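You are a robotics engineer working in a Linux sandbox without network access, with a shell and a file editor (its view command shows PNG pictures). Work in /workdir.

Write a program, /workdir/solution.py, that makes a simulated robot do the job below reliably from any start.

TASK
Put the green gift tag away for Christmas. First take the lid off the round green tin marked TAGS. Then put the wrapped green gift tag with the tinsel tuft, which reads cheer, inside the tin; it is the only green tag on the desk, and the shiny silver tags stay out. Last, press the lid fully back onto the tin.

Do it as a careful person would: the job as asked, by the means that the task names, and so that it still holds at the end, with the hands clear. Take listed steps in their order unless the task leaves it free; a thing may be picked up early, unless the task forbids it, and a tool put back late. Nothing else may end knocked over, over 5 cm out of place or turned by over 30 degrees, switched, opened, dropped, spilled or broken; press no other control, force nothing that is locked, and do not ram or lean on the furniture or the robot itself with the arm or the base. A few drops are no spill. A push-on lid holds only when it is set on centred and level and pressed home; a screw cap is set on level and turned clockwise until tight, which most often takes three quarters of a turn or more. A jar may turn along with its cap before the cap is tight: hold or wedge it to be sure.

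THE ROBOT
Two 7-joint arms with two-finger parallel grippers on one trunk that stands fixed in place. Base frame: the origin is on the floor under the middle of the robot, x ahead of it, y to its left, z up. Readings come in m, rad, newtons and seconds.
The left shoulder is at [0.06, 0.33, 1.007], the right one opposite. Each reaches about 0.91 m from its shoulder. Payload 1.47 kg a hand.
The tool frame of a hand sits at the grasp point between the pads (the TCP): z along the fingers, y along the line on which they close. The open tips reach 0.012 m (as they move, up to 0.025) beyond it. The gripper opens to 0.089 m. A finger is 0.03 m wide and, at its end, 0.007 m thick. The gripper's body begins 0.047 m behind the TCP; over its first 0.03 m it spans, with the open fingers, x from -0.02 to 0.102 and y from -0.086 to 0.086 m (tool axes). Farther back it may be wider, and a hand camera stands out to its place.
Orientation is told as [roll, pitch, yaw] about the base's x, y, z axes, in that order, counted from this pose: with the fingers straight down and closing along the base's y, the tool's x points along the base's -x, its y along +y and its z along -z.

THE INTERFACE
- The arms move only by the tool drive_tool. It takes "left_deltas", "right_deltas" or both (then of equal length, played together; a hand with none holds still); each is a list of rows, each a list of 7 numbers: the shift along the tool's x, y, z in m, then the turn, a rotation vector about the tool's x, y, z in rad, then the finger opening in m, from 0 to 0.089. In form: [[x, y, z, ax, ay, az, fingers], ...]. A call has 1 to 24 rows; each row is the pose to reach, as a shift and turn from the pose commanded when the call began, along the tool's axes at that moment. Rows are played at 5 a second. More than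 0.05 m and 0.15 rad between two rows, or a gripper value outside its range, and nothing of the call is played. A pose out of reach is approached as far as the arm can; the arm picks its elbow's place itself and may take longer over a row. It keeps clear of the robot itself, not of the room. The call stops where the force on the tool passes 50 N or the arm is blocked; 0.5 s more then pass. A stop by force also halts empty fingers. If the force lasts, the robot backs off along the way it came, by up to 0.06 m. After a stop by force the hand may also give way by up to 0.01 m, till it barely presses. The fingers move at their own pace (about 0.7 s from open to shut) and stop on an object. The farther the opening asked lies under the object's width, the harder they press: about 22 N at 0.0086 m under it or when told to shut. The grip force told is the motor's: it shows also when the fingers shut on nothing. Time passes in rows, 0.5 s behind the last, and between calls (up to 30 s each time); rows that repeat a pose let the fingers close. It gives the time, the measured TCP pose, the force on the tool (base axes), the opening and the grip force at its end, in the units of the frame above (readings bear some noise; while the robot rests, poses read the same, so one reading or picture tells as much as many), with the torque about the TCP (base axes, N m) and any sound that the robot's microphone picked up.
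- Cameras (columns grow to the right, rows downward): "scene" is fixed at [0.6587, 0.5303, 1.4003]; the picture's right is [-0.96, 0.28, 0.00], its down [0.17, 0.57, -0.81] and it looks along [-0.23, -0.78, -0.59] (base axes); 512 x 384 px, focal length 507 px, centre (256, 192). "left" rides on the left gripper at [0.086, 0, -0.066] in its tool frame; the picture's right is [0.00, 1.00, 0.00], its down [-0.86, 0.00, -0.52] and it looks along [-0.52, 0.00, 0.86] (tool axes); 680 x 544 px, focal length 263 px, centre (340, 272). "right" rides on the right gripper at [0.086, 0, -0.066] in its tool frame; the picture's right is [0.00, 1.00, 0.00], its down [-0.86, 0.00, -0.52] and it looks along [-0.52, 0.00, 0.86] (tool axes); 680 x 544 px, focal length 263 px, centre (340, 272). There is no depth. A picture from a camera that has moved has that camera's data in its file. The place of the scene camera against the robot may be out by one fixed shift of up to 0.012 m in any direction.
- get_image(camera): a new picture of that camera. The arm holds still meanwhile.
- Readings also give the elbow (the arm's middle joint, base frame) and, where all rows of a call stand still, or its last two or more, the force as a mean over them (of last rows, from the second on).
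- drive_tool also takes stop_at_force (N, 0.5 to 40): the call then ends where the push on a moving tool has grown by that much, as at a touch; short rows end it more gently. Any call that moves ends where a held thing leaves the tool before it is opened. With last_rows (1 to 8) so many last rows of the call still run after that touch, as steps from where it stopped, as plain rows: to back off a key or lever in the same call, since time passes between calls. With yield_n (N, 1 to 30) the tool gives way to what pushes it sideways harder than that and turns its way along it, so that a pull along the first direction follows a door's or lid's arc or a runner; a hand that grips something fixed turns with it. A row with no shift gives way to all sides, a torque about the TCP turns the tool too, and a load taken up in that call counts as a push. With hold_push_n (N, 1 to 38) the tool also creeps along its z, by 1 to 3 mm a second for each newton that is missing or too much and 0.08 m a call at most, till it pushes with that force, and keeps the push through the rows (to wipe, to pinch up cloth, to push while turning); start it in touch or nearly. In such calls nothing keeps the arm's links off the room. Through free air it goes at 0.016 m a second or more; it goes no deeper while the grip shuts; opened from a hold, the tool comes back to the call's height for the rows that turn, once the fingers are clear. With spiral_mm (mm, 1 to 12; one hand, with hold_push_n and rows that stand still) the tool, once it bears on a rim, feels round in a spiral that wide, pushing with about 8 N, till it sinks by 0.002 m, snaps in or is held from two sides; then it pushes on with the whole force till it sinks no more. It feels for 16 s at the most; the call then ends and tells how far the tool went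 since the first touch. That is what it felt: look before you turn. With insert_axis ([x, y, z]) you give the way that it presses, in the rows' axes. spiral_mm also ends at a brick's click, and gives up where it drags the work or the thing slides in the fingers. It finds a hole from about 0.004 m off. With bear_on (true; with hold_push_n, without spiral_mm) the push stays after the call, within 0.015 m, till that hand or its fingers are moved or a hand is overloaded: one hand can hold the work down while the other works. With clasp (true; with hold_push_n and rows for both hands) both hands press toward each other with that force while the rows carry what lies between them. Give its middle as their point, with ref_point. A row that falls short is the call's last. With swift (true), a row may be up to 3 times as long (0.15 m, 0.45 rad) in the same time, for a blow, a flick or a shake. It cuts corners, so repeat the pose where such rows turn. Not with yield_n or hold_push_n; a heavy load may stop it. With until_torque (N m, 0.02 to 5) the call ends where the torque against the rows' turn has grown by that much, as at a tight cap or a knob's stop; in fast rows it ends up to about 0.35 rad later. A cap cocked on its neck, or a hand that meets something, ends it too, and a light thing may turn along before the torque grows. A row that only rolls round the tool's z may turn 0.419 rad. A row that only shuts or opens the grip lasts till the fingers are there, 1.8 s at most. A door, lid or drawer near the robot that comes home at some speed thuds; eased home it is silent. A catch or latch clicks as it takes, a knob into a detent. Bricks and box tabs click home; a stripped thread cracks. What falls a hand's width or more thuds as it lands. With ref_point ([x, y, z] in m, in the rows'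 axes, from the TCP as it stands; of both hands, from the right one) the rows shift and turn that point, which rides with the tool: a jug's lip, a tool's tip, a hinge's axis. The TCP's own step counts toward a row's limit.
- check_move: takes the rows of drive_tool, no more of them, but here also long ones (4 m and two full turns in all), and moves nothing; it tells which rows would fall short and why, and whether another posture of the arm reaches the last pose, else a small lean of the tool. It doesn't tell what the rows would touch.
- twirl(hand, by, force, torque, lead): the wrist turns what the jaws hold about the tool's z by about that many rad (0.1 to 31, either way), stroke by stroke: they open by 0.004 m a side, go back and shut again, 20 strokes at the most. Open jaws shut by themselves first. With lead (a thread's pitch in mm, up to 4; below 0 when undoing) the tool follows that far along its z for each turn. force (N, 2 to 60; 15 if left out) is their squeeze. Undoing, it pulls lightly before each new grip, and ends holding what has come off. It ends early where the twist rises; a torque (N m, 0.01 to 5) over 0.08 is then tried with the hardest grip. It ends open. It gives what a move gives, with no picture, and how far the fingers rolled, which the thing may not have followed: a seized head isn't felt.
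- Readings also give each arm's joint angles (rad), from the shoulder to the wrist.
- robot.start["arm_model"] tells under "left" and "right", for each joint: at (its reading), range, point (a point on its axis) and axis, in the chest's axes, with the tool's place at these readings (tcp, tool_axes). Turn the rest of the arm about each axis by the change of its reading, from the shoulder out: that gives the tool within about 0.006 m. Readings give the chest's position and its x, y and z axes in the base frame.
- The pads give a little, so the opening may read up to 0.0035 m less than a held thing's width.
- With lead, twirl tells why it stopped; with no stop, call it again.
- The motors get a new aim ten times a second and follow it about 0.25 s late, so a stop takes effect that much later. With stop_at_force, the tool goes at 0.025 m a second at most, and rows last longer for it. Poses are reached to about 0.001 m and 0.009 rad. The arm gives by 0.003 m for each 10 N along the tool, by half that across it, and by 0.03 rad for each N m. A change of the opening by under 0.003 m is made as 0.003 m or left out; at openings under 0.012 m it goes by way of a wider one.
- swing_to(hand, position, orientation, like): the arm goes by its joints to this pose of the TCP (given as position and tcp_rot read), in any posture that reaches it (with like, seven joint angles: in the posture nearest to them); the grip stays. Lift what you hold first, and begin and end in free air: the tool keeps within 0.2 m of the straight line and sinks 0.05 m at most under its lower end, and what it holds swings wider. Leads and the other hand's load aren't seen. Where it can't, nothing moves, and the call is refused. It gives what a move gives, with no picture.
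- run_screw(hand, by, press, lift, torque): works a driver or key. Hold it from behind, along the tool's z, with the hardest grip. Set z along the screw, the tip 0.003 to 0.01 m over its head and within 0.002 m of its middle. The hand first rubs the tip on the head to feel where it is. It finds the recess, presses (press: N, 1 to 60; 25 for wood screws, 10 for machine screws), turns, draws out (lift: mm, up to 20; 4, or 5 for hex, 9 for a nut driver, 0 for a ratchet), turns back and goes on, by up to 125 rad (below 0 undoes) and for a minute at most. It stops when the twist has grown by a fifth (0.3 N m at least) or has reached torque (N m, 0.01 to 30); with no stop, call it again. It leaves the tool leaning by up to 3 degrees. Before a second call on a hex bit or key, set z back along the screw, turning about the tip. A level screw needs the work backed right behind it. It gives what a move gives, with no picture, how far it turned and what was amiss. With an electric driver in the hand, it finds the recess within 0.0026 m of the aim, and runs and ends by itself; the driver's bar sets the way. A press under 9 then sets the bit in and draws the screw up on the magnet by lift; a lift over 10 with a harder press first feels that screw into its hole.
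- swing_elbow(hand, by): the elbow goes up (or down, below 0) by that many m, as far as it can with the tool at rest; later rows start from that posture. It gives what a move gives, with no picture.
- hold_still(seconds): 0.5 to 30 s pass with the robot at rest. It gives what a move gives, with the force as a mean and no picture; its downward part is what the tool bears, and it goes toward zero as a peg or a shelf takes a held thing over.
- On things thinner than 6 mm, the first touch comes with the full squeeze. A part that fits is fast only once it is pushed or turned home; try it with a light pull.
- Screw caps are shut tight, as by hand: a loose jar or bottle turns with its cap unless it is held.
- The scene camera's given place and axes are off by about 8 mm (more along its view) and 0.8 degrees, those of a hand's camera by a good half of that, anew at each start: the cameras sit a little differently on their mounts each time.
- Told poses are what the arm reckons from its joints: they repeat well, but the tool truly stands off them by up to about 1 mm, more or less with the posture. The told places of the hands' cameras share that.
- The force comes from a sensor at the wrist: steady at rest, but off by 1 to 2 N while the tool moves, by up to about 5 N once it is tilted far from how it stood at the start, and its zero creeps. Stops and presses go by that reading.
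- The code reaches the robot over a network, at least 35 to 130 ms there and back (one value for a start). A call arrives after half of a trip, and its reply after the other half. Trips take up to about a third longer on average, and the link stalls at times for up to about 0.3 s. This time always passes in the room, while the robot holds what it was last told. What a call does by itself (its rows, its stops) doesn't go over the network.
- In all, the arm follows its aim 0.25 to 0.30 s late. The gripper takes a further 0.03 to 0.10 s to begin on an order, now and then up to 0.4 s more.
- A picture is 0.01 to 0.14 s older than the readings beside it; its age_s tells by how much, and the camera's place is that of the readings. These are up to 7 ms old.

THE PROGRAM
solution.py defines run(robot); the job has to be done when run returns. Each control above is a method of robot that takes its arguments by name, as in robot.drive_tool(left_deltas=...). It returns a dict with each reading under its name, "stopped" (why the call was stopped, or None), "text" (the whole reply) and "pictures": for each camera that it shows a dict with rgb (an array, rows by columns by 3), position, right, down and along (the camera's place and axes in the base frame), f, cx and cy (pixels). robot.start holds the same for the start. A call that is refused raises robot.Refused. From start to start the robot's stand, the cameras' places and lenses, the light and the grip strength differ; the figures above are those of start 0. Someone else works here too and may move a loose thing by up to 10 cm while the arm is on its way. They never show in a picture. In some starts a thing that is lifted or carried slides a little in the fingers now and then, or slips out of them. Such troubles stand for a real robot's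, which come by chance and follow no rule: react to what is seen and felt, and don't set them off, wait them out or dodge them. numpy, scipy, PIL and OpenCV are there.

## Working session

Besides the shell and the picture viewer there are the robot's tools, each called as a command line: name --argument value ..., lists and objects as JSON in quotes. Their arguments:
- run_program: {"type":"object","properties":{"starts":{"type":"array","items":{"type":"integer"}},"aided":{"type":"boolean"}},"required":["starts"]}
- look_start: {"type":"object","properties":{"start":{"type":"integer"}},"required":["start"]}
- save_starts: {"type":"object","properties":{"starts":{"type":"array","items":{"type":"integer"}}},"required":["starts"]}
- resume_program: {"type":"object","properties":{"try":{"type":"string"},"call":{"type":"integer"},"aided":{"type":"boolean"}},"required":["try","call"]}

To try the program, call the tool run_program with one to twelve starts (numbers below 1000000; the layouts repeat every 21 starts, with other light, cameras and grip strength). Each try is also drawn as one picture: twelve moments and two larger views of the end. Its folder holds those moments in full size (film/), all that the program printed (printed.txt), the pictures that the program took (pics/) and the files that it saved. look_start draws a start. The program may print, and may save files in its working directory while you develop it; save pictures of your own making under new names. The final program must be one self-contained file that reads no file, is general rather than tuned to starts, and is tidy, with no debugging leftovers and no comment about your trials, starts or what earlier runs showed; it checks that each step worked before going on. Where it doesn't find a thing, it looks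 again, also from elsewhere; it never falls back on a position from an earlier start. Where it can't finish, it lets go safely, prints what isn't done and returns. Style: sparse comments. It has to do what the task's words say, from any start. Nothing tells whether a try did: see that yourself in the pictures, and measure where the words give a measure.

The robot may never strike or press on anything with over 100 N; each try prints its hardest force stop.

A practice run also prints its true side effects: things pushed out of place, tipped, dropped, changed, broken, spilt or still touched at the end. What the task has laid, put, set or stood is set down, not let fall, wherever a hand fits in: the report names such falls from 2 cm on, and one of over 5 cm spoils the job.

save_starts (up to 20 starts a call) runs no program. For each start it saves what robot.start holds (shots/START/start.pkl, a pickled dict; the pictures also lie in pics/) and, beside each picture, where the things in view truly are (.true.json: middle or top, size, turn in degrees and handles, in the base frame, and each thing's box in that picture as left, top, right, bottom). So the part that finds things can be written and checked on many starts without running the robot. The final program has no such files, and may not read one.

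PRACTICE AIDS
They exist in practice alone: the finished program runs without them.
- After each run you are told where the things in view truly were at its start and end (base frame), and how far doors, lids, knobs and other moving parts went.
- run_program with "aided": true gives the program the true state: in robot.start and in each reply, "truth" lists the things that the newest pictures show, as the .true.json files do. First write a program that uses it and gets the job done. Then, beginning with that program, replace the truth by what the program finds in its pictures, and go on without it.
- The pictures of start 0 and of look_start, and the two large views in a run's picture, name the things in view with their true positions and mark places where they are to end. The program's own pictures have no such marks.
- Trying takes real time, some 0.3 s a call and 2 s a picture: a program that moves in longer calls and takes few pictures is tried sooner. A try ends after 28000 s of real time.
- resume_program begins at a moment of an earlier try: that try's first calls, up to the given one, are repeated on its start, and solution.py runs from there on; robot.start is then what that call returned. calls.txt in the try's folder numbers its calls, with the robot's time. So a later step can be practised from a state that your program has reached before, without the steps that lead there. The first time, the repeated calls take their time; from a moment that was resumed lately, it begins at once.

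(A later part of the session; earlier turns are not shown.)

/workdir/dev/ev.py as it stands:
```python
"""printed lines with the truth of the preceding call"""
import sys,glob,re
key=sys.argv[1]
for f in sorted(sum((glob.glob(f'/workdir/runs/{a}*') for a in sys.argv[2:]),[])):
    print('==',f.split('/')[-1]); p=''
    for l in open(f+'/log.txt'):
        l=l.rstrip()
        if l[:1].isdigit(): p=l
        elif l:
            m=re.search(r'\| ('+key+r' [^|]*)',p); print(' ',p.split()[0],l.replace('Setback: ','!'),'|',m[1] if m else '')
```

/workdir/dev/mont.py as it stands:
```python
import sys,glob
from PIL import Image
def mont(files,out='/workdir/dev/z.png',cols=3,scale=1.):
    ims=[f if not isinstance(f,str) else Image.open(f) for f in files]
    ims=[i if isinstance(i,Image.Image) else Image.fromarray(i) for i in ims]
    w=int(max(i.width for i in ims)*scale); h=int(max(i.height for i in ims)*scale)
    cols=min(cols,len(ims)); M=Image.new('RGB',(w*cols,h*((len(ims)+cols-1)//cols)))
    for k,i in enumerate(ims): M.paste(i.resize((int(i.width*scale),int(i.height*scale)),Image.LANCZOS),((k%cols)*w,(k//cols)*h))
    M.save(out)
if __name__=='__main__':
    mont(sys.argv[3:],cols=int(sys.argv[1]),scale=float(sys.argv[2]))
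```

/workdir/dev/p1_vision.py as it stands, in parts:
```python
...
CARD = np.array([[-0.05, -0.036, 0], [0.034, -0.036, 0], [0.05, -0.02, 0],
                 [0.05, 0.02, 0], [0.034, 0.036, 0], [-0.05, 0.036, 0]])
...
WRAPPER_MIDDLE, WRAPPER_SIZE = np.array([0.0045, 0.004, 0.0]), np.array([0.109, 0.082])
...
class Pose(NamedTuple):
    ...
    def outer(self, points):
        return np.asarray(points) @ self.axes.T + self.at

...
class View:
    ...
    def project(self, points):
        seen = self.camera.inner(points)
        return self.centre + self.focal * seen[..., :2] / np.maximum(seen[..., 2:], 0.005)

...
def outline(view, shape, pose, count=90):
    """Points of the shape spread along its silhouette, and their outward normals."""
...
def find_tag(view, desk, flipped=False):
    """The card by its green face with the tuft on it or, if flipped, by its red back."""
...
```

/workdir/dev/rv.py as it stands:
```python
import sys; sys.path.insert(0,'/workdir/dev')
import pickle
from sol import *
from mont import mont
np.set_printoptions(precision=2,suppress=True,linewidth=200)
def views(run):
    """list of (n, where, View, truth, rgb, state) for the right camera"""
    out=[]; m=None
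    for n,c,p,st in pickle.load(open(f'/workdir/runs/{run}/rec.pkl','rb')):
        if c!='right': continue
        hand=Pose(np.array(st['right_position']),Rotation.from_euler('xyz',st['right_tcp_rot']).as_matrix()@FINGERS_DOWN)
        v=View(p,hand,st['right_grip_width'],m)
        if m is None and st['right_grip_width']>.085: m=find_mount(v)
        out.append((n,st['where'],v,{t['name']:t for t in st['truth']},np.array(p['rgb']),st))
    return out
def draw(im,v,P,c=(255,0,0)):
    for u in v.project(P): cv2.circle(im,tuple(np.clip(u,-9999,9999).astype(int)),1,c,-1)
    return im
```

run_program --starts '[0,1,2,3,4,5,7,8]' --aided true

```text
start 0: the program ran to its end; ended at 85 s after 58 calls; force stops 0; side effects: tag cheer was dropped, not set down; gift tag was let fall 12 cm into its place; picture: runs/017_start0/film.png
truly, at the start (base frame, m): tag tin middle [0.62, -0.15, 0.801], turned -90.0 degrees; gift tag middle [0.6, 0.09, 0.833], turned -90.0 degrees; jar lid middle [0.6, 0.09, 0.822], turned -90.0 degrees; pearl beads jar middle [0.6, 0.09, 0.792], turned -90.0 degrees; lid middle [0.62, -0.15, 0.847], turned -90.0 degrees
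truly, at the end (base frame, m): tag tin middle [0.62, -0.15, 0.801], turned -90.0 degrees; gift tag middle [0.66, 0.023, 0.764], turned -138.0 degrees; jar lid middle [0.6, 0.09, 0.822], turned -90.0 degrees; pearl beads jar middle [0.6, 0.09, 0.792], turned -90.0 degrees; cover of the winter card middle [0.847, -0.07, 0.763], turned to -0.0 degrees (shut 0.0, open 170.0); winter card middle [0.847, -0.07, 0.762], turned -90.0 degrees; paper sheet middle [0.781, 0.205, 0.761], its own corners [[0.76, 0.332, 0.759], [0.657, 0.238, 0.759], [0.802, 0.078, 0.762], [0.905, 0.172, 0.762]], 100% lying open; paper sheet middle [0.784, 0.21, 0.761], its own corners [[0.76, 0.336, 0.759], [0.659, 0.24, 0.759], [0.807, 0.083, 0.762], [0.909, 0.179, 0.762]], 100% lying open; gift tag middle [0.896, 0.085, 0.771], turned -76.0 degrees; craft mat middle [0.9, -0.05, 0.76], turned -90.0 degrees; gift tag middle [0.972, 0.015, 0.768], turned -70.0 degrees; lid middle [0.58, -0.4, 0.776], turned -90.0 degrees; gift tag middle [0.989, -0.024, 0.773], turned -67.0 degrees; gift tag middle [0.993, -0.096, 0.771], turned -106.0 degrees
truly, parts that move: cover of the winter card turns from 0 (shut) to 170 (open) degrees: -0 at the start, -0 to -0 on the way, -0 at the end

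start 1: the program ran to its end; ended at 137 s after 93 calls; force stops 0; side effects: tag cheer was dropped, not set down; gift tag was let fall 8 cm into its place; picture: runs/017_start1/film.png
truly, at the start (base frame, m): tag tin middle [0.57, -0.05, 0.801], turned -90.0 degrees; gift tag middle [0.55, 0.19, 0.833], turned -90.0 degrees; lid middle [0.57, -0.05, 0.847], turned -90.0 degrees; jar lid middle [0.55, 0.19, 0.822], turned -90.0 degrees; pearl beads jar middle [0.55, 0.19, 0.792], turned -90.0 degrees
truly, at the end (base frame, m): tag tin middle [0.57, -0.05, 0.801], turned -90.0 degrees; gift tag middle [0.519, 0.148, 0.799], turned -103.0 degrees; jar lid middle [0.55, 0.19, 0.822], turned -90.0 degrees; pearl beads jar middle [0.55, 0.19, 0.792], turned -90.0 degrees; paper sheet middle [0.731, 0.305, 0.761], its own corners [[0.71, 0.432, 0.759], [0.607, 0.338, 0.759], [0.752, 0.178, 0.762], [0.855, 0.272, 0.762]], 100% lying open; paper sheet middle [0.734, 0.31, 0.761], its own corners [[0.71, 0.436, 0.759], [0.609, 0.34, 0.759], [0.757, 0.183, 0.762], [0.859, 0.279, 0.762]], 100% lying open; cover of the winter card middle [0.798, 0.03, 0.763], turned to -0.0 degrees (shut 0.0, open 170.0); gift tag middle [0.846, 0.185, 0.771], turned -76.0 degrees; craft mat middle [0.85, 0.05, 0.76], turned -90.0 degrees
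truly, parts that move: cover of the winter card turns from 0 (shut) to 170 (open) degrees: -0 at the start, -0 to -0 on the way, -0 at the end

start 2: the program ran to its end; ended at 89 s after 61 calls; force stops 0; side effects: tag cheer was dropped, not set down; gift tag was let fall 12 cm into its place; picture: runs/017_start2/film.png
truly, at the start (base frame, m): tag tin middle [0.62, -0.1, 0.801], turned -90.0 degrees; gift tag middle [0.6, 0.14, 0.833], turned -90.0 degrees; lid middle [0.62, -0.1, 0.847], turned -90.0 degrees; pearl beads jar middle [0.6, 0.14, 0.792], turned -90.0 degrees
truly, at the end (base frame, m): tag tin middle [0.619, -0.1, 0.801], turned -90.0 degrees; gift tag middle [0.556, 0.05, 0.764], turned 78.0 degrees; jar lid middle [0.6, 0.14, 0.822], turned -90.0 degrees; pearl beads jar middle [0.6, 0.14, 0.792], turned -90.0 degrees; cover of the winter card middle [0.848, -0.02, 0.763], turned to -0.0 degrees (shut 0.0, open 170.0); winter card middle [0.848, -0.02, 0.762], turned -90.0 degrees; paper sheet middle [0.781, 0.255, 0.761], its own corners [[0.76, 0.382, 0.759], [0.657, 0.288, 0.759], [0.802, 0.128, 0.762], [0.905, 0.222, 0.762]], 100% lying open; paper sheet middle [0.784, 0.26, 0.761], its own corners [[0.76, 0.386, 0.759], [0.659, 0.29, 0.759], [0.807, 0.133, 0.762], [0.909, 0.229, 0.762]], 100% lying open; craft mat middle [0.9, 0.0, 0.76], turned -90.0 degrees; gift tag middle [0.896, 0.135, 0.771], turned -76.0 degrees; lid middle [0.581, -0.351, 0.776], turned -90.0 degrees; gift tag middle [0.972, 0.065, 0.768], turned -70.0 degrees
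truly, parts that move: cover of the winter card turns from 0 (shut) to 170 (open) degrees: -0 at the start, -0 to -0 on the way, -0 at the end

start 3: the program ran to its end; ended at 88 s after 59 calls; force stops 0; side effects: tag cheer was dropped, not set down; gift tag was let fall 12 cm into its place; picture: runs/017_start3/film.png
truly, at the start (base frame, m): tag tin middle [0.62, -0.15, 0.801], turned -90.0 degrees; gift tag middle [0.6, 0.09, 0.833], turned -90.0 degrees; lid middle [0.62, -0.15, 0.847], turned -90.0 degrees; pearl beads jar middle [0.6, 0.09, 0.792], turned -90.0 degrees
truly, at the end (base frame, m): tag tin middle [0.62, -0.15, 0.801], turned -90.0 degrees; gift tag middle [0.599, -0.003, 0.764], turned 88.0 degrees; jar lid middle [0.6, 0.09, 0.822], turned -90.0 degrees; pearl beads jar middle [0.6, 0.09, 0.792], turned -90.0 degrees; cover of the winter card middle [0.847, -0.07, 0.763], turned to -0.0 degrees (shut 0.0, open 170.0); winter card middle [0.847, -0.07, 0.762], turned -90.0 degrees; paper sheet middle [0.781, 0.205, 0.761], its own corners [[0.76, 0.332, 0.759], [0.657, 0.238, 0.759], [0.802, 0.078, 0.762], [0.905, 0.172, 0.762]], 100% lying open; paper sheet middle [0.784, 0.21, 0.761], its own corners [[0.76, 0.336, 0.759], [0.659, 0.24, 0.759], [0.807, 0.083, 0.762], [0.909, 0.179, 0.762]], 100% lying open; craft mat middle [0.9, -0.05, 0.76], turned -90.0 degrees; gift tag middle [0.896, 0.085, 0.771], turned -76.0 degrees; lid middle [0.579, -0.399, 0.776], turned -90.0 degrees; gift tag middle [0.972, 0.015, 0.768], turned -70.0 degrees; gift tag middle [0.989, -0.024, 0.773], turned -67.0 degrees; gift tag middle [0.993, -0.096, 0.771], turned -106.0 degrees
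truly, parts that move: cover of the winter card turns from 0 (shut) to 170 (open) degrees: -0 at the start, -0 to -0 on the way, -0 at the end

start 4: the program ran to its end; ended at 89 s after 62 calls; force stops 0; side effects: tag cheer was dropped, not set down; gift tag was let fall 9 cm into its place; picture: runs/017_start4/film.png
truly, at the start (base frame, m): tag tin middle [0.57, -0.05, 0.801], turned -90.0 degrees; gift tag middle [0.55, 0.19, 0.833], turned -90.0 degrees; pearl beads jar middle [0.55, 0.19, 0.792], turned -90.0 degrees; lid middle [0.57, -0.05, 0.847], turned -90.0 degrees; paper sheet middle [0.731, 0.305, 0.761], its own corners [[0.71, 0.432, 0.759], [0.607, 0.338, 0.759], [0.752, 0.178, 0.762], [0.855, 0.272, 0.762]], 100% lying open; paper sheet middle [0.734, 0.31, 0.761], its own corners [[0.71, 0.436, 0.759], [0.609, 0.34, 0.759], [0.757, 0.183, 0.762], [0.859, 0.279, 0.762]], 100% lying open
truly, at the end (base frame, m): tag tin middle [0.569, -0.05, 0.801], turned -90.0 degrees; gift tag middle [0.539, 0.1, 0.764], turned 92.0 degrees; jar lid middle [0.55, 0.19, 0.822], turned -90.0 degrees; pearl beads jar middle [0.55, 0.19, 0.792], turned -90.0 degrees; cover of the winter card middle [0.798, 0.03, 0.763], turned to -0.0 degrees (shut 0.0, open 170.0); winter card middle [0.798, 0.03, 0.762], turned -90.0 degrees; paper sheet middle [0.731, 0.305, 0.761], its own corners [[0.71, 0.432, 0.759], [0.607, 0.338, 0.759], [0.752, 0.178, 0.762], [0.855, 0.272, 0.762]], 100% lying open; paper sheet middle [0.734, 0.31, 0.761], its own corners [[0.71, 0.436, 0.759], [0.609, 0.34, 0.759], [0.757, 0.183, 0.762], [0.859, 0.279, 0.762]], 100% lying open; craft mat middle [0.85, 0.05, 0.76], turned -90.0 degrees; gift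 tag middle [0.846, 0.185, 0.771], turned -76.0 degrees; lid middle [0.53, -0.303, 0.776], turned -91.0 degrees; gift tag middle [0.922, 0.115, 0.768], turned -70.0 degrees; gift tag middle [0.939, 0.076, 0.773], turned -67.0 degrees
truly, parts that move: cover of the winter card turns from 0 (shut) to 170 (open) degrees: -0 at the start, -0 to -0 on the way, -0 at the end

start 5: the program ran to its end; ended at 121 s after 87 calls; force stops 0; side effects: tag cheer was dropped, not set down; gift tag was let fall 13 cm into its place; picture: runs/017_start5/film.png
truly, at the start (base frame, m): tag tin middle [0.62, -0.1, 0.801], turned -90.0 degrees; gift tag middle [0.6, 0.14, 0.833], turned -90.0 degrees; lid middle [0.62, -0.1, 0.847], turned -90.0 degrees; pearl beads jar middle [0.6, 0.14, 0.792], turned -90.0 degrees
truly, at the end (base frame, m): tag tin middle [0.619, -0.1, 0.801], turned -90.0 degrees; gift tag middle [0.623, -0.075, 0.768], turned -121.0 degrees; lid middle [0.619, -0.1, 0.848], turned -90.0 degrees
truly, parts that move: cover of the winter card turns from 0 (shut) to 170 (open) degrees: -0 at the start, -0 to -0 on the way, -0 at the end
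Done.

start 7: the program ran to its end; ended at 84 s after 60 calls; force stops 0; side effects: tag cheer was dropped, not set down; gift tag was let fall 11 cm into its place; picture: runs/017_start7/film.png
truly, at the start (base frame, m): tag tin middle [0.57, -0.05, 0.801], turned -90.0 degrees; gift tag middle [0.55, 0.19, 0.833], turned -90.0 degrees; lid middle [0.57, -0.05, 0.847], turned -90.0 degrees; pearl beads jar middle [0.55, 0.19, 0.792], turned -90.0 degrees
truly, at the end (base frame, m): tag tin middle [0.569, -0.05, 0.801], turned -90.0 degrees; gift tag middle [0.549, 0.107, 0.764], turned -116.0 degrees; jar lid middle [0.55, 0.19, 0.822], turned -90.0 degrees; pearl beads jar middle [0.55, 0.19, 0.792], turned -90.0 degrees; cover of the winter card middle [0.798, 0.03, 0.763], turned to -0.0 degrees (shut 0.0, open 170.0); winter card middle [0.798, 0.03, 0.762], turned -90.0 degrees; paper sheet middle [0.731, 0.305, 0.761], its own corners [[0.71, 0.432, 0.759], [0.607, 0.338, 0.759], [0.752, 0.178, 0.762], [0.855, 0.272, 0.762]], 100% lying open; paper sheet middle [0.734, 0.31, 0.761], its own corners [[0.71, 0.436, 0.759], [0.609, 0.34, 0.759], [0.757, 0.183, 0.762], [0.859, 0.279, 0.762]], 100% lying open; craft mat middle [0.85, 0.05, 0.76], turned -90.0 degrees; gift tag middle [0.846, 0.185, 0.771], turned -76.0 degrees; lid middle [0.53, -0.301, 0.776], turned -90.0 degrees; gift tag middle [0.922, 0.115, 0.768], turned -70.0 degrees; gift tag middle [0.939, 0.076, 0.773], turned -67.0 degrees
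truly, parts that move: cover of the winter card turns from 0 (shut) to 170 (open) degrees: -0 at the start, -0 to -0 on the way, -0 at the end

start 8: the program ran to its end; ended at 82 s after 57 calls; force stops 0; side effects: tag cheer was dropped, not set down; gift tag was let fall 13 cm into its place; picture: runs/017_start8/film.png
truly, at the start (base frame, m): tag tin middle [0.62, -0.1, 0.801], turned -90.0 degrees; gift tag middle [0.6, 0.14, 0.833], turned -90.0 degrees; lid middle [0.62, -0.1, 0.847], turned -90.0 degrees; pearl beads jar middle [0.6, 0.14, 0.792], turned -90.0 degrees
truly, at the end (base frame, m): tag tin middle [0.621, -0.1, 0.801], turned -90.0 degrees; gift tag middle [0.563, 0.078, 0.764], turned -114.0 degrees; jar lid middle [0.6, 0.14, 0.822], turned -90.0 degrees; pearl beads jar middle [0.6, 0.14, 0.792], turned -90.0 degrees; paper sheet middle [0.781, 0.255, 0.761], its own corners [[0.76, 0.382, 0.759], [0.657, 0.288, 0.759], [0.802, 0.128, 0.762], [0.905, 0.222, 0.762]], 100% lying open; paper sheet middle [0.784, 0.26, 0.761], its own corners [[0.76, 0.386, 0.759], [0.659, 0.29, 0.759], [0.807, 0.133, 0.762], [0.909, 0.229, 0.762]], 100% lying open; cover of the winter card middle [0.848, -0.02, 0.763], turned to -0.0 degrees (shut 0.0, open 170.0); winter card middle [0.848, -0.02, 0.762], turned -90.0 degrees; gift tag middle [0.896, 0.135, 0.771], turned -76.0 degrees; craft mat middle [0.9, 0.0, 0.76], turned -90.0 degrees; lid middle [0.581, -0.35, 0.776], turned -90.0 degrees; gift tag middle [0.972, 0.065, 0.768], turned -70.0 degrees
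truly, parts that move: cover of the winter card turns from 0 (shut) to 170 (open) degrees: -0 at the start, -0 to -0 on the way, -0 at the end
```

```bash
cd /workdir && python3 dev/ev.py tag 017 | grep -v again; cd dev; cat > t.py <<'E'
from rv import *
import glob
L=[]
for f in sorted(glob.glob('/workdir/runs/017_*')):
    V=[x for x in views(f.split('/')[-1]) if 'locate_tag' in x[1] and x[0]>45]
    if not V: continue
    n,w,v,T,im,st=min(V,key=lambda x:norm(x[2].project(np.array(x[3]['gift tag']['centre']))-[340,220]) if 'gift tag' in x[3] else 1e9)
    p=find_tag(v,.759) or find_tag(v,.759,True); t=T['gift tag']
    print(f[-7:],t['centre'],t['tilt'],p and (p.outer(WRAPPER_MIDDLE)*1000,np.degrees(p.lean),p.axes[2,2]))
    if p: draw(im,v,p.outer(outline(v,CARD,p)[0]))
    L.append(im[:420,90:590])
mont(L,cols=4,scale=.75)
E
python3 t.py
```

```text
== 017_start0
  39 INJECT drop at 0.30 | tag 600 89 885 y-89 t3
  40 !the fingers are empty. | tag 660 23 764 y-138 t0
== 017_start1
  39 INJECT drop at 0.20 | tag 549 189 887 y-90 t3
  40 !the fingers are empty. | tag 519 148 799 y-103 t66
  78 !the green tag is not in sight. | tag 519 148 799 y-103 t66
== 017_start2
  40 INJECT drop at 0.17 | tag 600 139 885 y-90 t3
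  41 !the fingers are empty. | tag 556 50 764 y78 t180
== 017_start3
  40 INJECT drop at 0.11 | tag 600 90 886 y-90 t3
  41 !the fingers are empty. | tag 599 -3 764 y88 t180
== 017_start4
  41 INJECT drop at 0.09 | tag 550 191 883 y-90 t3
  42 !the fingers are empty. | tag 539 100 764 y92 t180
== 017_start5
  39 INJECT drop at 0.58 | tag 599 140 884 y-90 t3
  40 !the fingers are empty. | tag 623 -75 768 y-121 t0
  85 Done. | tag 623 -75 768 y-121 t0
== 017_start7
  39 INJECT drop at 0.05 | tag 550 190 883 y-90 t3
  40 !the fingers are empty. | tag 549 107 764 y-116 t0
== 017_start8
  39 INJECT drop at 0.29 | tag 600 140 888 y-89 t3
  40 !the fingers are empty. | tag 563 78 764 y-114 t0
_start0 [0.66, 0.023, 0.764] 0 (array([660.94,  22.81, 760.75]), array([-0., -0.,  0.]), np.float64(0.9999999997588233))
_start1 [0.519, 0.148, 0.799] 66 None
_start2 [0.556, 0.05, 0.764] 180 (array([555.77,  49.47, 770.53]), array([-0.,  0., -0.]), np.float64(-0.9999999971880946))
_start3 [0.599, -0.003, 0.764] 180 (array([599.3 ,  -2.58, 770.74]), array([-0.01,  0.  , -0.  ]), np.float64(-0.999999994580983))
_start4 [0.539, 0.1, 0.764] 180 (array([537.57,  98.43, 768.81]), array([-0.01,  0.  , -0.  ]), np.float64(-0.9999999927583332))
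_start7 [0.549, 0.107, 0.764] 0 (array([548.55, 108.58, 759.5 ]), array([ 0.,  0., -0.]), np.float64(0.999999998066809))
_start8 [0.563, 0.078, 0.764] 0 (array([564.14,  79.19, 762.2 ]), array([ 0.,  0., -0.]), np.float64(0.9999999999541415))
```

View /workdir/dev/z.png

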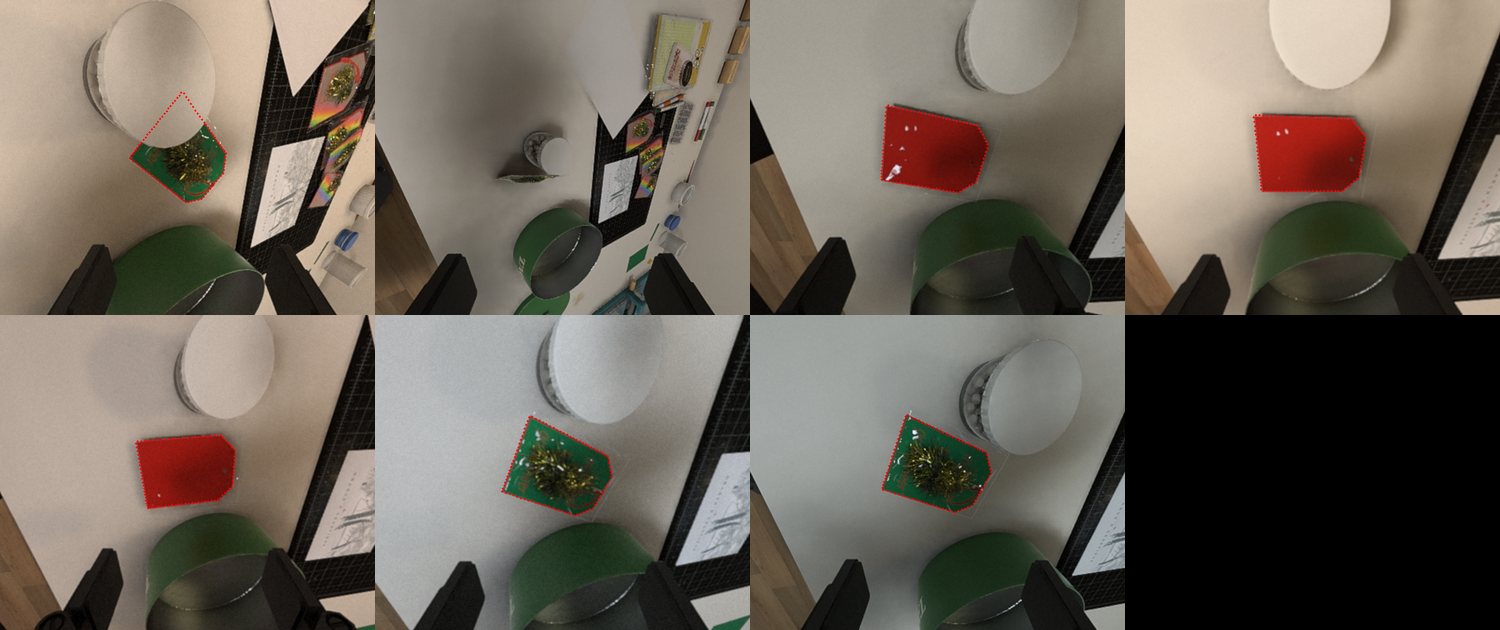

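```bash
cd /workdir/dev && cat p1_vision.py
```

```text
"""Put the green gift tag into the TAGS tin and press the lid back on.

The right hand does the work. It lifts the lid by its knob and takes the tag by
its faces, at a corner that overhangs. Things are found by fitting their known
outlines to the pictures.
"""
from contextlib import suppress
from itertools import combinations, product
from typing import NamedTuple

import cv2
import numpy as np
from numpy.linalg import norm
from scipy.optimize import least_squares
from scipy.signal import fftconvolve
from scipy.spatial.transform import Rotation

X, Y, Z = np.eye(3)
LEANS = [0 * X, X, -X, Y, -Y]
FINGERS_DOWN = np.diag([-1.0, 1.0, -1.0])
FACE_DOWN = np.diag([1.0, -1.0, -1.0])
SHOULDER = np.array([0.06, -0.33, 1.007])
ELBOW_UP = [0.8, 0.4, -0.55, 1.5, 0.25, 1.25, -1.4]
WIDE, STRADDLE = 0.089, 0.04
ATTEMPTS = 8
STEPS = ["take the lid off", "put the green tag into the tin", "press the lid back on"]
PRESS = 30
BITE, GRIP_INSET = 0.24, 0.006
LAY_HEADING, LAY_DIP = -25, 57
TIP = 0.0245  # reach of nearly shut fingertips beyond the TCP

# Sizes in m. The tin's origin is the middle of its rim, the lid's that of its shoulder.
TIN_RADIUS, TIN_HEIGHT, TIN_DEPTH = 0.0963, 0.085, 0.081
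LID_RADIUS, LID_SKIRT, LID_CROWN = 0.0982, 0.016, 0.003
LID_HOME = 0.002  # the shoulder of a shut lid over the rim
KNOB_WIDTH, KNOB_TOP = 0.021, 0.017
JAR_RADIUS, JAR_HEIGHT = 0.03, 0.07
CARD = np.array([[-0.05, -0.036, 0], [0.034, -0.036, 0], [0.05, -0.02, 0],
                 [0.05, 0.02, 0], [0.034, 0.036, 0], [-0.05, 0.036, 0]])
CARD_FACE = CARD - 0.0012 * np.sign(CARD)  # the green inside the red border
WRAPPER_MIDDLE, WRAPPER_SIZE = np.array([0.0045, 0.004, 0.0]), np.array([0.109, 0.082])
TUFT_MIDDLE, TUFT_RADII = np.array([-0.005, 0.0, 0.0]), np.array([0.034, 0.022])
CELL = 0.003  # pitch of the top-down maps


# Geometry

class Pose(NamedTuple):
    at: np.ndarray
    axes: np.ndarray = np.eye(3)

    def outer(self, points):
        return np.asarray(points) @ self.axes.T + self.at

    def inner(self, points):
        return (points - self.at) @ self.axes

    def shifted(self, by):
        return Pose(self.at + by, self.axes)

    def turned(self, by):
        return Pose(self.at, spin(by) @ self.axes)

    def backed(self, by):
        return self.shifted(-by * self.axes[:, 2])

    def at_height(self, z):
        return self.shifted((z - self.at[2]) * Z)

    def at_least(self, z):
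        return self.at_height(max(z, self.at[2]))

    @property
    def lean(self):
        """Rotation vector from lying level, either way up, to this pose."""
        axis = np.cross(Z, self.axes[:, 2]) * np.sign(self.axes[2, 2])
        return unit(axis) * np.arcsin(min(norm(axis), 1.0))


def unit(vector):
    return vector / np.maximum(norm(vector, axis=-1, keepdims=True), 1e-12)


def spin(vector):
    return Rotation.from_rotvec(vector).as_matrix()


def turn_between(first, second):
    return Rotation.from_matrix(first.T @ second).as_rotvec()


def apart(first, second):
    return norm((first - second)[..., :2], axis=-1)


def ring(radius, z=0.0):
    angles = np.linspace(0, 2 * np.pi, 120, endpoint=False)
    return np.c_[radius * np.cos(angles), radius * np.sin(angles), np.full(len(angles), z)]


def aim(heading, dip):
    """Tool axes, from degrees, for fingers that point so and close in an upright plane."""
    along = np.array([np.cos(np.radians(dip)), 0, -np.sin(np.radians(dip))])
    return spin(np.radians(heading) * Z) @ np.c_[Y, np.cross(along, Y), along]


def grid(middle, z, half):
    steps = np.arange(-half, half, CELL)
    x, y = np.meshgrid(middle[0] + steps, middle[1] + steps)
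    return np.dstack([x, y, np.full_like(x, z)])


UPRIGHT = aim(0, 90)
LEFT_ASIDE = Pose(np.array([0.42, 0.45, 1.12]), FINGERS_DOWN)
LOOKOUTS = np.array([[0, 0, 0], [0, 0.22, 0.04], [-0.04, -0.18, 0.04], [-0.06, 0.04, 0.1],
                     [0.12, 0.1, 0.06], [0.12, -0.12, 0.06], [-0.08, 0.38, 0.06]])
TIN_RIM = ring(TIN_RADIUS)
LID_SHAPE = np.vstack([ring(LID_RADIUS), ring(LID_RADIUS, -LID_SKIRT)])


# Vision

class View:
    """A picture with its camera's place and masks of the colours that matter."""

    def __init__(self, picture, hand=None, opening=WIDE, mount=None):
        self.told = Pose(np.array(picture["position"]),
                         np.c_[picture["right"], picture["down"], picture["along"]])
        self.focal, self.centre = picture["f"], np.array([picture["cx"], picture["cy"]])
        self.hand, self.opening = hand, opening
        self.remount(np.zeros(6) if mount is None else mount)

        rgb = cv2.GaussianBlur(np.asarray(picture["rgb"], np.float32), (0, 0), 0.8)
        pale = rgb.min(axis=2)
        rgb *= 0.75 / np.median(rgb[pale >= np.percentile(pale, 75)], axis=0)
        self.lab = cv2.cvtColor(rgb.clip(0, 1), cv2.COLOR_RGB2Lab)
        red, green, blue = rgb.transpose(2, 0, 1)
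        self.green = green > 1.15 * np.maximum(red, blue) + 0.015
        self.red = red > 1.9 * np.maximum(green, blue) + 0.03
        self.bare = (green > 0.3) & (np.ptp(rgb, axis=2) < 0.2 * green)
        self.clear = self.past_hand()

    def remount(self, mount):
        self.camera = Pose(self.told.outer(mount[:3]), self.told.axes @ spin(mount[3:]))

    def project(self, points):
        seen = self.camera.inner(points)
        return self.centre + self.focal * seen[..., :2] / np.maximum(seen[..., 2:], 0.005)

    def ray(self, pixel):
        return unit(self.camera.axes @ np.r_[(pixel - self.centre) / self.focal, 1])

    def past_hand(self):
        """1 where the camera's own hand doesn't hide the room."""
        clear = np.ones(self.green.shape, np.float32)
        if self.hand is None:
            return clear
        pad = self.opening / 2 - 0.002
        tip = np.interp(self.opening, [0.04, 0.06, WIDE], [0.027, 0.024, 0.015])
        parts = [(0.018, [(pad, tip), (pad + 0.013, tip), (pad + 0.02, tip - 0.05),
                          (pad, tip - 0.05)]),
                 (0.018, [(pad, tip - 0.04), (pad + 0.022, tip - 0.035), (pad + 0.046, tip - 0.06),
                          (0.06, -0.09), (0.008, -0.08)]),
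                 (0.04, [(0, -0.075), (0.055, -0.075), (0.055, -0.11), (0, -0.11)])]
        for half, profile in parts:
            for side in (-1, 1):
                corners = [(x, side * y, z) for x in (-half, half) for y, z in profile]
                pixels = self.project(self.hand.outer(corners)).astype(np.int32)
                cv2.fillConvexPoly(clear, cv2.convexHull(pixels), 0)
        return clear

    @staticmethod
    def sample(image, pixels):
        return cv2.remap(image.astype(np.float32, copy=False), pixels.astype(np.float32), None,
                         cv2.INTER_LINEAR)

    def votes(self, mask, points):
        """For rows of points: 1 in the mask, -1 outside it, 0 where they aren't seen."""
        return self.sample(np.where(mask, self.clear, -self.clear), self.project(points))

    def snap(self, pixels, normals, reach, contrast, on_hand=False):
        """The strongest edge along each normal, and whether there is one."""
        steps = np.arange(-reach - 1, reach + 1.01, 0.25)
        lines = pixels[:, None] + steps[:, None] * normals[:, None]
        profiles = self.sample(self.lab, lines)
        score = contrast(profiles[:, 8:] - profiles[:, :-8])
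        best = score.argmax(axis=1)
        found = (score.max(axis=1) > 2.5) & (best > 0) & (best < score.shape[1] - 1)
        if not on_hand:
            found &= self.sample(self.clear, lines).min(axis=1) > 0.99
        return pixels + steps[4 + best, None] * normals, found


def lighter(change):
    return change[..., 0]


def less_green(change):
    return change[..., 1] + 0.3 * abs(change[..., 0])


def less_red(change):
    return -change[..., 1] + 0.3 * abs(change[..., 0])


def different(change):
    return norm(change, axis=-1)


def find_mount(view):
    """How the hand camera truly sits, from the edges of the open fingers; None if unsure."""
    edges = [((-0.011, -0.0006, 0.0108), (0.011, -0.0006, 0.0108), 10),
             ((-0.0134, -0.0006, -0.019), (-0.0134, -0.0006, 0.007), 14)]
    points, normals = [], []
    for side in (-1, 1):
        for first, last, count in edges:
            line = (np.linspace(first, last, count) + Y * view.opening / 2) * [1, side, 1]
            points.append(view.hand.outer(line))
            ends = view.project(points[-1][[0, -1]])
            across, down = side * unit(ends[1] - ends[0])
            normals += [(down, -across)] * count
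    points, normals = np.vstack(points), np.array(normals)

    steps = np.linspace(-0.0154, 0.0154, 23)
    shifts = np.stack(np.meshgrid(steps, steps, steps), axis=-1).reshape(-1, 3)
    pixels = view.project(points - (shifts @ view.told.axes.T)[:, None])
    light = view.lab[..., 0].clip(15, 40)
    score = view.sample(light, pixels + 3 * normals) - view.sample(light, pixels - 3 * normals)
    mount = np.r_[shifts[score.mean(axis=1).argmax()], 0, 0, 0]

    def misses(mount):
        view.remount(mount)
        return ((view.project(points) - targets) * normals).sum(axis=1)[found]

    for reach in (4, 2):
        view.remount(mount)
        targets, found = view.snap(view.project(points), normals, reach, lighter, on_hand=True)
        mount = least_squares(lambda m: np.r_[misses(m), m * [10, 10, 10, 700, 400, 80]], mount,
                              loss="soft_l1", f_scale=0.5, x_scale=0.001).x
    if (abs(misses(mount)) < 0.8).sum() >= 0.85 * len(points):
        return mount
    view.remount(np.zeros(6))
    return None


def search(view, mask, shape, heights, turns=(np.eye(3),), band=3, within=None, count=3):
    """The level poses, best first, at which the mask ends along the shape's outline."""
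    size = int(norm(shape, axis=1).max() / CELL) + band + 2
    brush = cv2.getStructuringElement(cv2.MORPH_ELLIPSE, (2 * band + 1, 2 * band + 1))
    kernels = []
    for axes in turns:
        body = np.zeros((2 * size + 1, 2 * size + 1), np.float32)
        corners = np.rint((shape @ axes.T)[:, :2] / CELL + size).astype(np.int32)
        cv2.fillConvexPoly(body, cv2.convexHull(corners), 1)
        inside, outside = body - cv2.erode(body, brush), cv2.dilate(body, brush) - body
        kernels.append((inside / inside.sum() - outside / outside.sum()) / 2)
    middle, half = within or (view.camera.at, 0.36)
    hits = []
    for z in heights:
        cells = grid(middle, z, half)
        votes = view.votes(mask, cells)
        for axes, kernel in zip(turns, kernels):
            score = cv2.filter2D(votes, -1, kernel, borderType=cv2.BORDER_CONSTANT)
            _, best, _, (column, row) = cv2.minMaxLoc(score)
            if best > 0.25:
                hits.append((best, Pose(cells[row, column], axes)))
    return [pose for _, pose in sorted(hits, key=lambda hit: -hit[0])[:count]]


def outline(view, shape, pose, count=90):
    """Points of the shape spread along its silhouette, and their outward normals."""
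    pixels = view.project(pose.outer(shape))
    loop = cv2.convexHull(pixels.astype(np.float32), returnPoints=False).ravel()
    loop = np.r_[loop, loop[0]]
    sides = np.diff(pixels[loop], axis=0)
    run = np.r_[0, np.cumsum(norm(sides, axis=1))]
    marks = (np.arange(count) + 0.5) * run[-1] / count
    points = np.array([np.interp(marks, run, values) for values in shape[loop].T]).T
    along = unit(sides[np.searchsorted(run, marks) - 1])
    return points, np.c_[along[:, 1], -along[:, 0]]


def fit(view, shape, pose, contrast, level):
    """Draw the shape onto the edges. Gives the share of its outline that fits, and its pose."""
    def misses(trial):
        return ((view.project(trial.outer(points)) - targets) * normals).sum(axis=1)[found]

    def costs(step):
        trial = pose.shifted(step[:3]).turned(step[3:])
        return np.r_[misses(trial), trial.lean * (1000 if level else 0), 5 * step[:3], step[3:]]

    for reach in (12, 6, 3, 2) if level else (30, 16, 8, 3, 2):
        points, normals = outline(view, shape, pose)
        targets, found = view.snap(view.project(pose.outer(points)), normals, reach, contrast)
        step = least_squares(costs, np.zeros(6), loss="cauchy", f_scale=reach / 4,
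                             x_scale=[0.005] * 3 + [0.05] * 3, max_nfev=15).x
        pose = pose.shifted(step[:3]).turned(step[3:])
    return (abs(misses(pose)) < 1.2).sum() / len(points), pose


def share(view, mask, points):
    """The share of the points in sight that lie in the mask."""
    votes = view.votes(mask, points[None])
    return (votes > 0).sum() / max((votes != 0).sum(), 1)


def best_of(fits, least):
    quality, pose = max(fits, key=lambda one: one[0], default=(0, None))
    return pose if quality >= least else None


def best_fit(view, shape, guesses, contrast, plausible):
    """The best plausible pose: a level one, unless a leaning one fits clearly better."""
    fits = [fit(view, shape, guess, contrast, level=True) for guess in guesses]
    if not any(quality > 0.85 and plausible(pose) for quality, pose in fits):
        for guess, lean in product(guesses[:2], LEANS):
            quality, pose = fit(view, shape, guess.turned(0.45 * lean), contrast, level=False)
            fits.append((quality - 0.1, pose))
    return best_of([(quality, pose) for quality, pose in fits if plausible(pose)], 0.45)


def spot_tin(views):
    """The rough middle of the tin, where the rays to a green patch of its size meet."""
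    sightings = []
    for view in views:
        count, _, stats, middles = cv2.connectedComponentsWithStats(view.green.astype(np.uint8))
        if count > 1:
            patch = 1 + stats[1:, cv2.CC_STAT_AREA].argmax()
            ray = view.ray(middles[patch])
            slant = ray @ view.camera.axes[:, 2]
            width = np.sqrt(4 / np.pi * stats[patch, cv2.CC_STAT_AREA] * slant ** 3) / view.focal
            sightings.append((view.camera.at, ray, width))
    places = []
    for (eye, ray, width), (other_eye, other_ray, other_width) in combinations(sightings, 2):
        far, other_far = np.linalg.lstsq(np.c_[ray, -other_ray], other_eye - eye, rcond=None)[0]
        first, second = eye + far * ray, other_eye + other_far * other_ray
        sizes = far * width, other_far * other_width
        if norm(first - second) < 0.05 and min(sizes) > 0.12 and max(sizes) < 0.28:
            places.append((min(sizes), (first + second) / 2))
    return best_of(places, 0)


def find_tin(view, desk):
    """The rim of the open tin: at its height, the circle that most edges run along."""
    cells = grid(view.camera.at, desk + TIN_HEIGHT, 0.36)
    light = view.sample(np.where(view.clear, view.lab[..., 0], np.nan), view.project(cells))
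    down, across = np.gradient(light)
    slope = np.nan_to_num(across + 1j * down)
    offsets = grid(np.zeros(2), 0, 35.5 * CELL)[..., :2] @ [1, 1j] + CELL * (0.5 + 0.5j)
    circle = np.exp(-((abs(offsets) - TIN_RADIUS) / CELL) ** 2 - 2j * np.angle(offsets))
    score = fftconvolve(slope ** 2 / (abs(slope) ** 2 + 4), circle, mode="same").real
    guess = Pose(cells.reshape(-1, 3)[score.argmax()])
    quality, pose = fit(view, TIN_RIM, guess, different, level=True)
    is_open = share(view, view.green, pose.outer(ring(0.075))) < 0.5
    return pose if quality > 0.35 and is_open and abs(pose.at - guess.at)[2] < 0.006 else None


def find_lid(view, desk):
    """The lid: green all over, with the knob in its middle."""
    def plausible(pose):
        return (share(view, view.green, pose.outer(ring(0.075))) > 0.55
                and share(view, view.green, pose.outer(ring(0.007, KNOB_TOP))) < 0.25)

    heights = desk + LID_SKIRT + np.arange(0, 0.11, 0.018)
    guesses = search(view, view.green, LID_SHAPE, heights, band=4)
    return best_fit(view, LID_SHAPE, guesses, less_green, plausible)


def find_held_lid(view):
    """The lid as it hangs by its knob."""
    guess = Pose(view.hand.outer((TIP + LID_CROWN) * Z), view.hand.axes @ FINGERS_DOWN)
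    fits = [fit(view, LID_SHAPE, guess.turned(0.2 * lean), less_green, level=False)
            for lean in LEANS]
    return best_of([one for one in fits if norm(one[1].at - guess.at) < 0.025], 0.4)


def find_tag(view, desk, flipped=False):
    """The card by its green face with the tuft on it or, if flipped, by its red back."""
    mask, shape, contrast, side = ((view.red, CARD, less_red, FACE_DOWN) if flipped else
                                   (view.green, CARD_FACE, less_green, np.eye(3)))

    def plausible(pose):
        plain = share(view, mask, pose.outer(ring(0.01) + TUFT_MIDDLE)) > 0.6
        return (plain == flipped and share(view, mask, pose.outer(0.85 * shape)) >= 0.5
                and -0.015 < pose.at[2] - desk < 0.12)

    turns = [spin(angle * Z) @ side for angle in np.radians(np.arange(0, 360, 12))]
    heights = desk + np.array([0.003, JAR_HEIGHT / 2, JAR_HEIGHT])
    guesses = [guess.turned(angle * Z) for guess in search(view, mask, shape, heights, turns, count=2)
               for angle in (0, np.pi)]
    return best_fit(view, shape, guesses, contrast, plausible)


def bare_desk(views, cells):
    """Which of the cells some view shows as empty desk top."""
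    bare = np.any([view.votes(view.bare, cells) > 0.5 for view in views], axis=0)
    return cv2.medianBlur(bare.astype(np.uint8), 5)
```

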